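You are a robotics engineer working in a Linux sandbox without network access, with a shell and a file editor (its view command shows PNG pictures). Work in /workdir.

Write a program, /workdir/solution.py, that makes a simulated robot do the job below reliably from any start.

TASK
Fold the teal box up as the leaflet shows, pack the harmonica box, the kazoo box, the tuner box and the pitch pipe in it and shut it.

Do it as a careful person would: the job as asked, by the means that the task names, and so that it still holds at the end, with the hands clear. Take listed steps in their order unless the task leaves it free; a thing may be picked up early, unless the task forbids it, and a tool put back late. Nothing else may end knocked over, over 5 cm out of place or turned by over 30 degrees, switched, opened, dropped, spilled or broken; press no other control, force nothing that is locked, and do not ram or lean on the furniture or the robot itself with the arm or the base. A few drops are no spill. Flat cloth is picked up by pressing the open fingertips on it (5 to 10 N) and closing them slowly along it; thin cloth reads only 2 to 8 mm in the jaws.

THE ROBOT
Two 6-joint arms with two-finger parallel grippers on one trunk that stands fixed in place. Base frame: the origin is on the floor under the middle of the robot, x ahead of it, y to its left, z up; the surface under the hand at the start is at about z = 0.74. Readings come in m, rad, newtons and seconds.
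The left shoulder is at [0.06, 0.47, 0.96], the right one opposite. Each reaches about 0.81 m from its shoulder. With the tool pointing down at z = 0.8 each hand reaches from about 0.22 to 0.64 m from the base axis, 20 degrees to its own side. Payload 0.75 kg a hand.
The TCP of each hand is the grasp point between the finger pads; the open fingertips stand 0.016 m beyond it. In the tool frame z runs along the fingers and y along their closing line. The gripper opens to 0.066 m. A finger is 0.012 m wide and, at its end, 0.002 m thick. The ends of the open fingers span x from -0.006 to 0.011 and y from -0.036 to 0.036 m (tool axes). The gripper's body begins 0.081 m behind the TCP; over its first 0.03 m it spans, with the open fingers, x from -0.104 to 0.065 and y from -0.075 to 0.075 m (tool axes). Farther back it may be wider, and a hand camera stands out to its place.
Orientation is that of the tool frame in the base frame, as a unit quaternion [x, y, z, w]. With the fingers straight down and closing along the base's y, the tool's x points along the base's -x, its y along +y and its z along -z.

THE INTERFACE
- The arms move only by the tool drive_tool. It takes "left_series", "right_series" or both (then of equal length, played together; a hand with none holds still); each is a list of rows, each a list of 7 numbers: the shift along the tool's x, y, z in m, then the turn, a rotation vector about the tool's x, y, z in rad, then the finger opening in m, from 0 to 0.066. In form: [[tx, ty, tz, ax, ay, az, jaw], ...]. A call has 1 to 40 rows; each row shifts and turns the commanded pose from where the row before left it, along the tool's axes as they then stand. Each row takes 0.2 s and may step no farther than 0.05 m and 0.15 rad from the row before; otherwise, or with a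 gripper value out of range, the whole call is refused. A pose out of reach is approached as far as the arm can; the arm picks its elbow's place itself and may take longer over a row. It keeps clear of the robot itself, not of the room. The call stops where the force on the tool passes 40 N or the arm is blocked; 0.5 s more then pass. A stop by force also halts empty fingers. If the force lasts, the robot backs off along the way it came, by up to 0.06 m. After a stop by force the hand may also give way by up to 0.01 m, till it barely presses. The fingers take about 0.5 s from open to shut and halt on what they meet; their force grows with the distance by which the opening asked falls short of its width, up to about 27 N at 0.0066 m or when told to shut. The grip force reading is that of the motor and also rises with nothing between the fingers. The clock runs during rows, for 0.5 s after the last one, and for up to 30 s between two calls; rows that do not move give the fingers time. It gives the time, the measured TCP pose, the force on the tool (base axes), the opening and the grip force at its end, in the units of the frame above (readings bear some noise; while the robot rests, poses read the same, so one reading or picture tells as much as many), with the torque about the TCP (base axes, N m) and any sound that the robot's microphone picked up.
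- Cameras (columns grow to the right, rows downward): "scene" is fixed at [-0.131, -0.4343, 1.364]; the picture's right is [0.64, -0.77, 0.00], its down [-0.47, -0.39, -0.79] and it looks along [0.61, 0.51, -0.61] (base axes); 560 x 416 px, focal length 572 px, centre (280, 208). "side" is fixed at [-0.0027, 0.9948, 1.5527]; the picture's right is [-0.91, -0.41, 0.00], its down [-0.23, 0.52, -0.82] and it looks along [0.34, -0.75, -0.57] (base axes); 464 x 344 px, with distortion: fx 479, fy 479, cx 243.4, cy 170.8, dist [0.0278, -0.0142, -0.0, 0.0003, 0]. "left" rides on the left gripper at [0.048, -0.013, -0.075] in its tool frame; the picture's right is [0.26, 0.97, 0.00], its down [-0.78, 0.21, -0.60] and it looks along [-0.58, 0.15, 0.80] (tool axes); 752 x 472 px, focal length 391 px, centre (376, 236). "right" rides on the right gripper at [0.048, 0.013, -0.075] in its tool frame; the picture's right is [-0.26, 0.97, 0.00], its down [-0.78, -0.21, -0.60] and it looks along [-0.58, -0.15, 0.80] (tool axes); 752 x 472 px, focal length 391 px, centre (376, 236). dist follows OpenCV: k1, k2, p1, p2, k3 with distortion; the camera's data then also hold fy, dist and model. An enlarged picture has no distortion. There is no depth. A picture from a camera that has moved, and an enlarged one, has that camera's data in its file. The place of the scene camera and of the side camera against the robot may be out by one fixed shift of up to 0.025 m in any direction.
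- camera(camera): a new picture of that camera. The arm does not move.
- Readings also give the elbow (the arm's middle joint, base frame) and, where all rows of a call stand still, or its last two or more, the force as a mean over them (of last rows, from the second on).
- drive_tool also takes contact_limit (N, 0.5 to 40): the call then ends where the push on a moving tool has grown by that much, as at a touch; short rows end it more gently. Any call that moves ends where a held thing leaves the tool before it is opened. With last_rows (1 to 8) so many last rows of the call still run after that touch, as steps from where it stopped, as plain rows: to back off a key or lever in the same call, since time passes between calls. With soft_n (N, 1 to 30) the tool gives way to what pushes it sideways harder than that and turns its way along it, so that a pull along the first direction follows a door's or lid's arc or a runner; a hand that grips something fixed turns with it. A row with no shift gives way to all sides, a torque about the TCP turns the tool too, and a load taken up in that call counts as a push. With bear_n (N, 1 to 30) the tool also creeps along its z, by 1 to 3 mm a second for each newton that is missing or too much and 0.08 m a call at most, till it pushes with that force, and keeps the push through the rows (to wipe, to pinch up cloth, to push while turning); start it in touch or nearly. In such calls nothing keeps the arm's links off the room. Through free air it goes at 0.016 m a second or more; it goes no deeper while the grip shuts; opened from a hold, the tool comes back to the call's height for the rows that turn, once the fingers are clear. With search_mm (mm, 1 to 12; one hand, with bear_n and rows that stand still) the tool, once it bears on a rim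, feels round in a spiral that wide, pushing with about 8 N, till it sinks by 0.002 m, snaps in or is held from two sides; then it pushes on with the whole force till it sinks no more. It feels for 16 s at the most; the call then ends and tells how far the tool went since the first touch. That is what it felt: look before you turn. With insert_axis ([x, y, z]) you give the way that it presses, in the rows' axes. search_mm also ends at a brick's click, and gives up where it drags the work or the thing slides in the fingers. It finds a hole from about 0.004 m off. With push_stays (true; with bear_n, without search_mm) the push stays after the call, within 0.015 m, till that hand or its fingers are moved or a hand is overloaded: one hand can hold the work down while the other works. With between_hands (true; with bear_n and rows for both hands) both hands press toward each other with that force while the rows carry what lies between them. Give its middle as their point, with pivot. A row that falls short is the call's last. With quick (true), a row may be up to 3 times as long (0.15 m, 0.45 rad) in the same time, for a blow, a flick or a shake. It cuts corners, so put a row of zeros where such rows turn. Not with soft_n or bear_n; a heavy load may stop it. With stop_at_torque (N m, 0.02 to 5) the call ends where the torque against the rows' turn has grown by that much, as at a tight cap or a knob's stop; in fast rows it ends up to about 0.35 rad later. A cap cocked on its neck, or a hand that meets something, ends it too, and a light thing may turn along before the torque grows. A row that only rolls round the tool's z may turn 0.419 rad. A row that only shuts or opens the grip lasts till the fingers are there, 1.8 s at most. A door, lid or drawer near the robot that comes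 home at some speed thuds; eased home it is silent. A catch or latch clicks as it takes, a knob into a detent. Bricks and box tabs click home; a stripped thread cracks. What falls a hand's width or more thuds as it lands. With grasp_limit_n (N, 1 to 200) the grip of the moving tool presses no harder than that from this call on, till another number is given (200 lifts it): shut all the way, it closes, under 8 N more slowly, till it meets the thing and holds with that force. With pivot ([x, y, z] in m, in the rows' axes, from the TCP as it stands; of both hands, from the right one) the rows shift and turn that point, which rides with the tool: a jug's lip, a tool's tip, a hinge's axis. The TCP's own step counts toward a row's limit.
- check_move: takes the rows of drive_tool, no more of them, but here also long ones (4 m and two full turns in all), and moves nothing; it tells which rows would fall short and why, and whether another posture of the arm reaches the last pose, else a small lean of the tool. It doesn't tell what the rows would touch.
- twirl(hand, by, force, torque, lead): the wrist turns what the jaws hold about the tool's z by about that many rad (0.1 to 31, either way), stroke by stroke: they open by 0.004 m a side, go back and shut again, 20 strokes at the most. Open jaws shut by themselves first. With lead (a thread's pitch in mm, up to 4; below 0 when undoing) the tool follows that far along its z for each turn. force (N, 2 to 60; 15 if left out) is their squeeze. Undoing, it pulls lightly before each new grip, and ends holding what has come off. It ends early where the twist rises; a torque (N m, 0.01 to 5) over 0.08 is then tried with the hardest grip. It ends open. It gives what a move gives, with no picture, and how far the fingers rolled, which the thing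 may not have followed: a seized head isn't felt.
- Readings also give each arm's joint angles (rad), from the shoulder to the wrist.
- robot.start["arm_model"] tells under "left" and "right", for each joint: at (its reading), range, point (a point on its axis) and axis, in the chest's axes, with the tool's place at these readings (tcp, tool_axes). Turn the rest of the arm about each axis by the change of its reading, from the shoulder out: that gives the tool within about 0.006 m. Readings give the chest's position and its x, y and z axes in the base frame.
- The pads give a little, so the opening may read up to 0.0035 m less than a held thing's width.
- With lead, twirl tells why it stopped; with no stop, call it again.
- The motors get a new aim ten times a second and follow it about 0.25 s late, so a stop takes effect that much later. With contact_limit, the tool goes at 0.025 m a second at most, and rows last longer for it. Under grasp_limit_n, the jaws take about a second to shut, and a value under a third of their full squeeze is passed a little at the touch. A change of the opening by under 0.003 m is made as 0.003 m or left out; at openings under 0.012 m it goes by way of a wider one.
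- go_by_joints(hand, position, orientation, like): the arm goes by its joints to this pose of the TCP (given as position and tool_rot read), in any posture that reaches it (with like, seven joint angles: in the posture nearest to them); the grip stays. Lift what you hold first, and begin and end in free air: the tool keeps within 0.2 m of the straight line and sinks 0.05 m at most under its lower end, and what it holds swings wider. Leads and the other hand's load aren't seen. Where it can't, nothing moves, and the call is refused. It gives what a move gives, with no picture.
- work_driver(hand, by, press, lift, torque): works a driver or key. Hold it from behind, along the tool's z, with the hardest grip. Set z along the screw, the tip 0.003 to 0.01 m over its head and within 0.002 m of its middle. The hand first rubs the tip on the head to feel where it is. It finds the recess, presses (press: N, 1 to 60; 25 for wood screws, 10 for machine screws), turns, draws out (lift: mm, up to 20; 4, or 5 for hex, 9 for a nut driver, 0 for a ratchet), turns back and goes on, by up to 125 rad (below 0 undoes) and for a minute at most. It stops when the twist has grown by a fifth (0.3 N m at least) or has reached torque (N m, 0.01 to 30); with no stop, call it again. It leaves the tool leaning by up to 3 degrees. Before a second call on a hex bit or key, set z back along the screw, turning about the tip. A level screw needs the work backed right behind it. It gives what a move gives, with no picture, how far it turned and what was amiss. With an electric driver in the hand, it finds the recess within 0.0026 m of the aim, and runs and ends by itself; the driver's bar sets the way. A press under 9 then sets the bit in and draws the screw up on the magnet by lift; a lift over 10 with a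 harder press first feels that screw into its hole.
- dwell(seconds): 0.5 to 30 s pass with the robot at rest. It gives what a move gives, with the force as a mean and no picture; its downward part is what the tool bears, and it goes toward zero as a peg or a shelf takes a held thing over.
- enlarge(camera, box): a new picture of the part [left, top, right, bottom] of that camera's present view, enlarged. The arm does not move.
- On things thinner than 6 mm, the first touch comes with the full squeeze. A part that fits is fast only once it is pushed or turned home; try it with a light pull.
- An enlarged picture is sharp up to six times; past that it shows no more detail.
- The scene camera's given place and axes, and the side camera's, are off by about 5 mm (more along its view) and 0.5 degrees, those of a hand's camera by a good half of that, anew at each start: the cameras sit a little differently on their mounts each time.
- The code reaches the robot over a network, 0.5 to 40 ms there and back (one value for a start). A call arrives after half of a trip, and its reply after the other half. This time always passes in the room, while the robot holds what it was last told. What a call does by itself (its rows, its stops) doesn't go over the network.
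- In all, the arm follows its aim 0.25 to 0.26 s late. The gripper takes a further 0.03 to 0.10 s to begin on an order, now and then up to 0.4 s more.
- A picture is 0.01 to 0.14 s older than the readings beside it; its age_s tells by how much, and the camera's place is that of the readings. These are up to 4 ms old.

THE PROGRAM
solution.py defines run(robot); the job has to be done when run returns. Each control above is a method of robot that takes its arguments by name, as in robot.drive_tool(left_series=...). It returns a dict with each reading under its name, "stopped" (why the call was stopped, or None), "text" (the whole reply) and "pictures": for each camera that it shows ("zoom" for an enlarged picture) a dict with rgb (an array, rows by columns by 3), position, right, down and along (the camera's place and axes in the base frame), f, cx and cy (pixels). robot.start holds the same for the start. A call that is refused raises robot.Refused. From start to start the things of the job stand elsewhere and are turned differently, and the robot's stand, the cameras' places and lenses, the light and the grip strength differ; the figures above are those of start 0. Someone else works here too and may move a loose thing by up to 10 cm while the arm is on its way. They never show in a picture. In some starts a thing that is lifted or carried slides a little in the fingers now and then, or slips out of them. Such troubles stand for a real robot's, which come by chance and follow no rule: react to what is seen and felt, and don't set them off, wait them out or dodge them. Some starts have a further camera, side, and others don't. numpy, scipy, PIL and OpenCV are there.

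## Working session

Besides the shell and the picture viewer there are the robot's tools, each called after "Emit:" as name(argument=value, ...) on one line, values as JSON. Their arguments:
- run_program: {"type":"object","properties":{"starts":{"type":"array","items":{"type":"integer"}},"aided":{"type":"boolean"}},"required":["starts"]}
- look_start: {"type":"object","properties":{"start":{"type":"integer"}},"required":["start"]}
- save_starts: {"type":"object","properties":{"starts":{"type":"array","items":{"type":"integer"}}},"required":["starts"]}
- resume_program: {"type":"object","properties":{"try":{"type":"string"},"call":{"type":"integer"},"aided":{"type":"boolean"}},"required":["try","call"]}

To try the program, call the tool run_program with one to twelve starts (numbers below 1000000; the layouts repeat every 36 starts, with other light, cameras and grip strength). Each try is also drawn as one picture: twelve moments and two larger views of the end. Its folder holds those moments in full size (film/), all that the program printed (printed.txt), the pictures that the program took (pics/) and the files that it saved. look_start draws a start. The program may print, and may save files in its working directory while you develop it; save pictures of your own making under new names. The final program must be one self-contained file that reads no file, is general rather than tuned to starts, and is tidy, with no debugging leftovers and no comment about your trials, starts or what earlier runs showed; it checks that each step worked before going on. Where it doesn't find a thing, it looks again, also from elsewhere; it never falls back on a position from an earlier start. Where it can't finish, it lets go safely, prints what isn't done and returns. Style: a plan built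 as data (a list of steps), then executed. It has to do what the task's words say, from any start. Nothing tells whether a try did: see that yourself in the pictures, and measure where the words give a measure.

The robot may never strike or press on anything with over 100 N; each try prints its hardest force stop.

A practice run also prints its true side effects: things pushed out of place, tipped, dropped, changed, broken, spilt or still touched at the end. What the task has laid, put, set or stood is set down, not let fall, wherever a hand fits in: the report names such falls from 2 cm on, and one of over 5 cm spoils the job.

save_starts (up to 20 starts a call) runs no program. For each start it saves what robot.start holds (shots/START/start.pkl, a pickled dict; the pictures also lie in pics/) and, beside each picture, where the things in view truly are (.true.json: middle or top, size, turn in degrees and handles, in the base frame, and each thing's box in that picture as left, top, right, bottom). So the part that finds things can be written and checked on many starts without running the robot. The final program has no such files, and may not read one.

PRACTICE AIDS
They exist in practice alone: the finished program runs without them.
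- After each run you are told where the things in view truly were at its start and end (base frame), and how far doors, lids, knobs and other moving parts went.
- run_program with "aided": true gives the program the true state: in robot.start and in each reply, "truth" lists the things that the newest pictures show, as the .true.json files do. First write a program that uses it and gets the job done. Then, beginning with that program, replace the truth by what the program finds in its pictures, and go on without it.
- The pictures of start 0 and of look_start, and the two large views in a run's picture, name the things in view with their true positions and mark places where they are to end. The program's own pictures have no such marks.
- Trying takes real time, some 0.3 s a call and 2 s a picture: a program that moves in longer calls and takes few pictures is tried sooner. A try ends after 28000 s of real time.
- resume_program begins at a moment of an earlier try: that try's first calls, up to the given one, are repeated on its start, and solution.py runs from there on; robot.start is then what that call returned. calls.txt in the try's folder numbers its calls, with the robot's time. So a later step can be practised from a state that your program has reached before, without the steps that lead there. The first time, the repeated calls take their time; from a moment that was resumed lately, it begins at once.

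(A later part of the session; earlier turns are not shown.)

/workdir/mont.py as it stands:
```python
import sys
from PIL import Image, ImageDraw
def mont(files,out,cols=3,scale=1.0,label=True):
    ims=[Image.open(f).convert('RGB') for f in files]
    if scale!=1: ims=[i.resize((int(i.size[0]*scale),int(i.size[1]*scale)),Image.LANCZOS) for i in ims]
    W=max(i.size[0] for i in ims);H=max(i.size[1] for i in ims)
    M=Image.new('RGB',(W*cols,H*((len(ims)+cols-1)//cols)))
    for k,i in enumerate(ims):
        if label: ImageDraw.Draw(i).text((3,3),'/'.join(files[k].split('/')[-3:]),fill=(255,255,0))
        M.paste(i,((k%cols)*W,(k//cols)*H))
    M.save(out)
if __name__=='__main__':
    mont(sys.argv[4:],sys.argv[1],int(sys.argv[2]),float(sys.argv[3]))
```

```bash
cd /workdir && ls runs/047_start0/pics | grep png | sed -n '72,92p' | tr '\n' ' '; cd runs/047_start0/pics; F=$(ls *.png | grep -v '^000' | sed -n '70p;73p;74p;75p;76p;83p;84p;86p;87p'); cd /workdir; python3 mont.py tmp/m.png 3 0.6 $(for f in $F; do echo runs/047_start0/pics/$f; done)
```

```text
561_left.png 568_left.png 597_left.png 626_left.png 630_left.png 661_left.png 714_left.png 749_left.png 767_left.png 771_left.png 810_left.png 814_left.png 853_left.png 857_left.png 880_left.png 902_left.png 931_left.png 954_left.png 976_left.png 998_left.png 
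```

View /workdir/tmp/m.png

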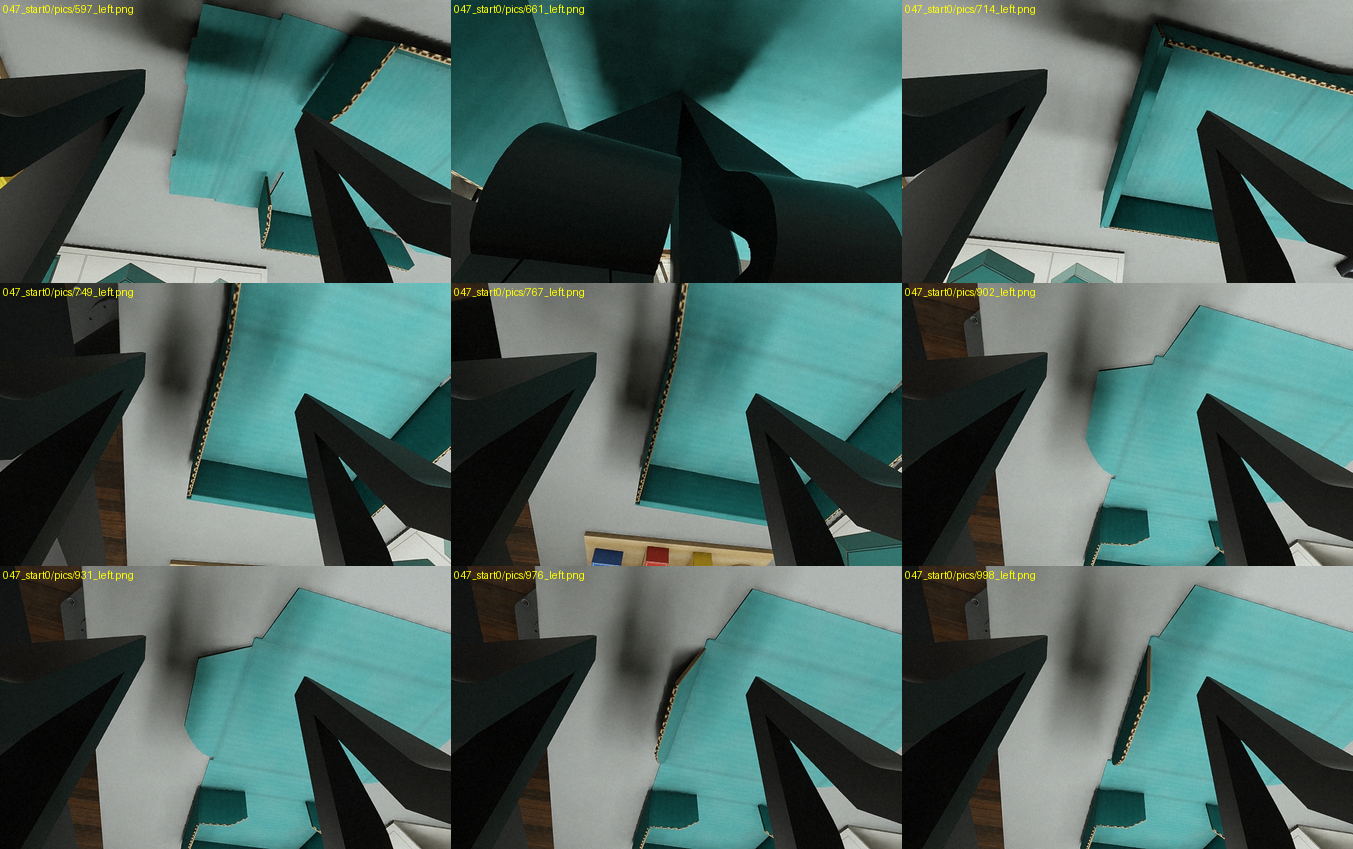

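```bash
cd /workdir && F=$(ls runs/047_start0/pics | grep png | sort -n | tail -19 | sed -n '2p;5p;6p;7p;9p;16p;17p;18p;19p'); python3 mont.py tmp/m.png 3 0.6 $(for f in $F; do echo runs/047_start0/pics/$f; done)
```

```text
(no output)
```

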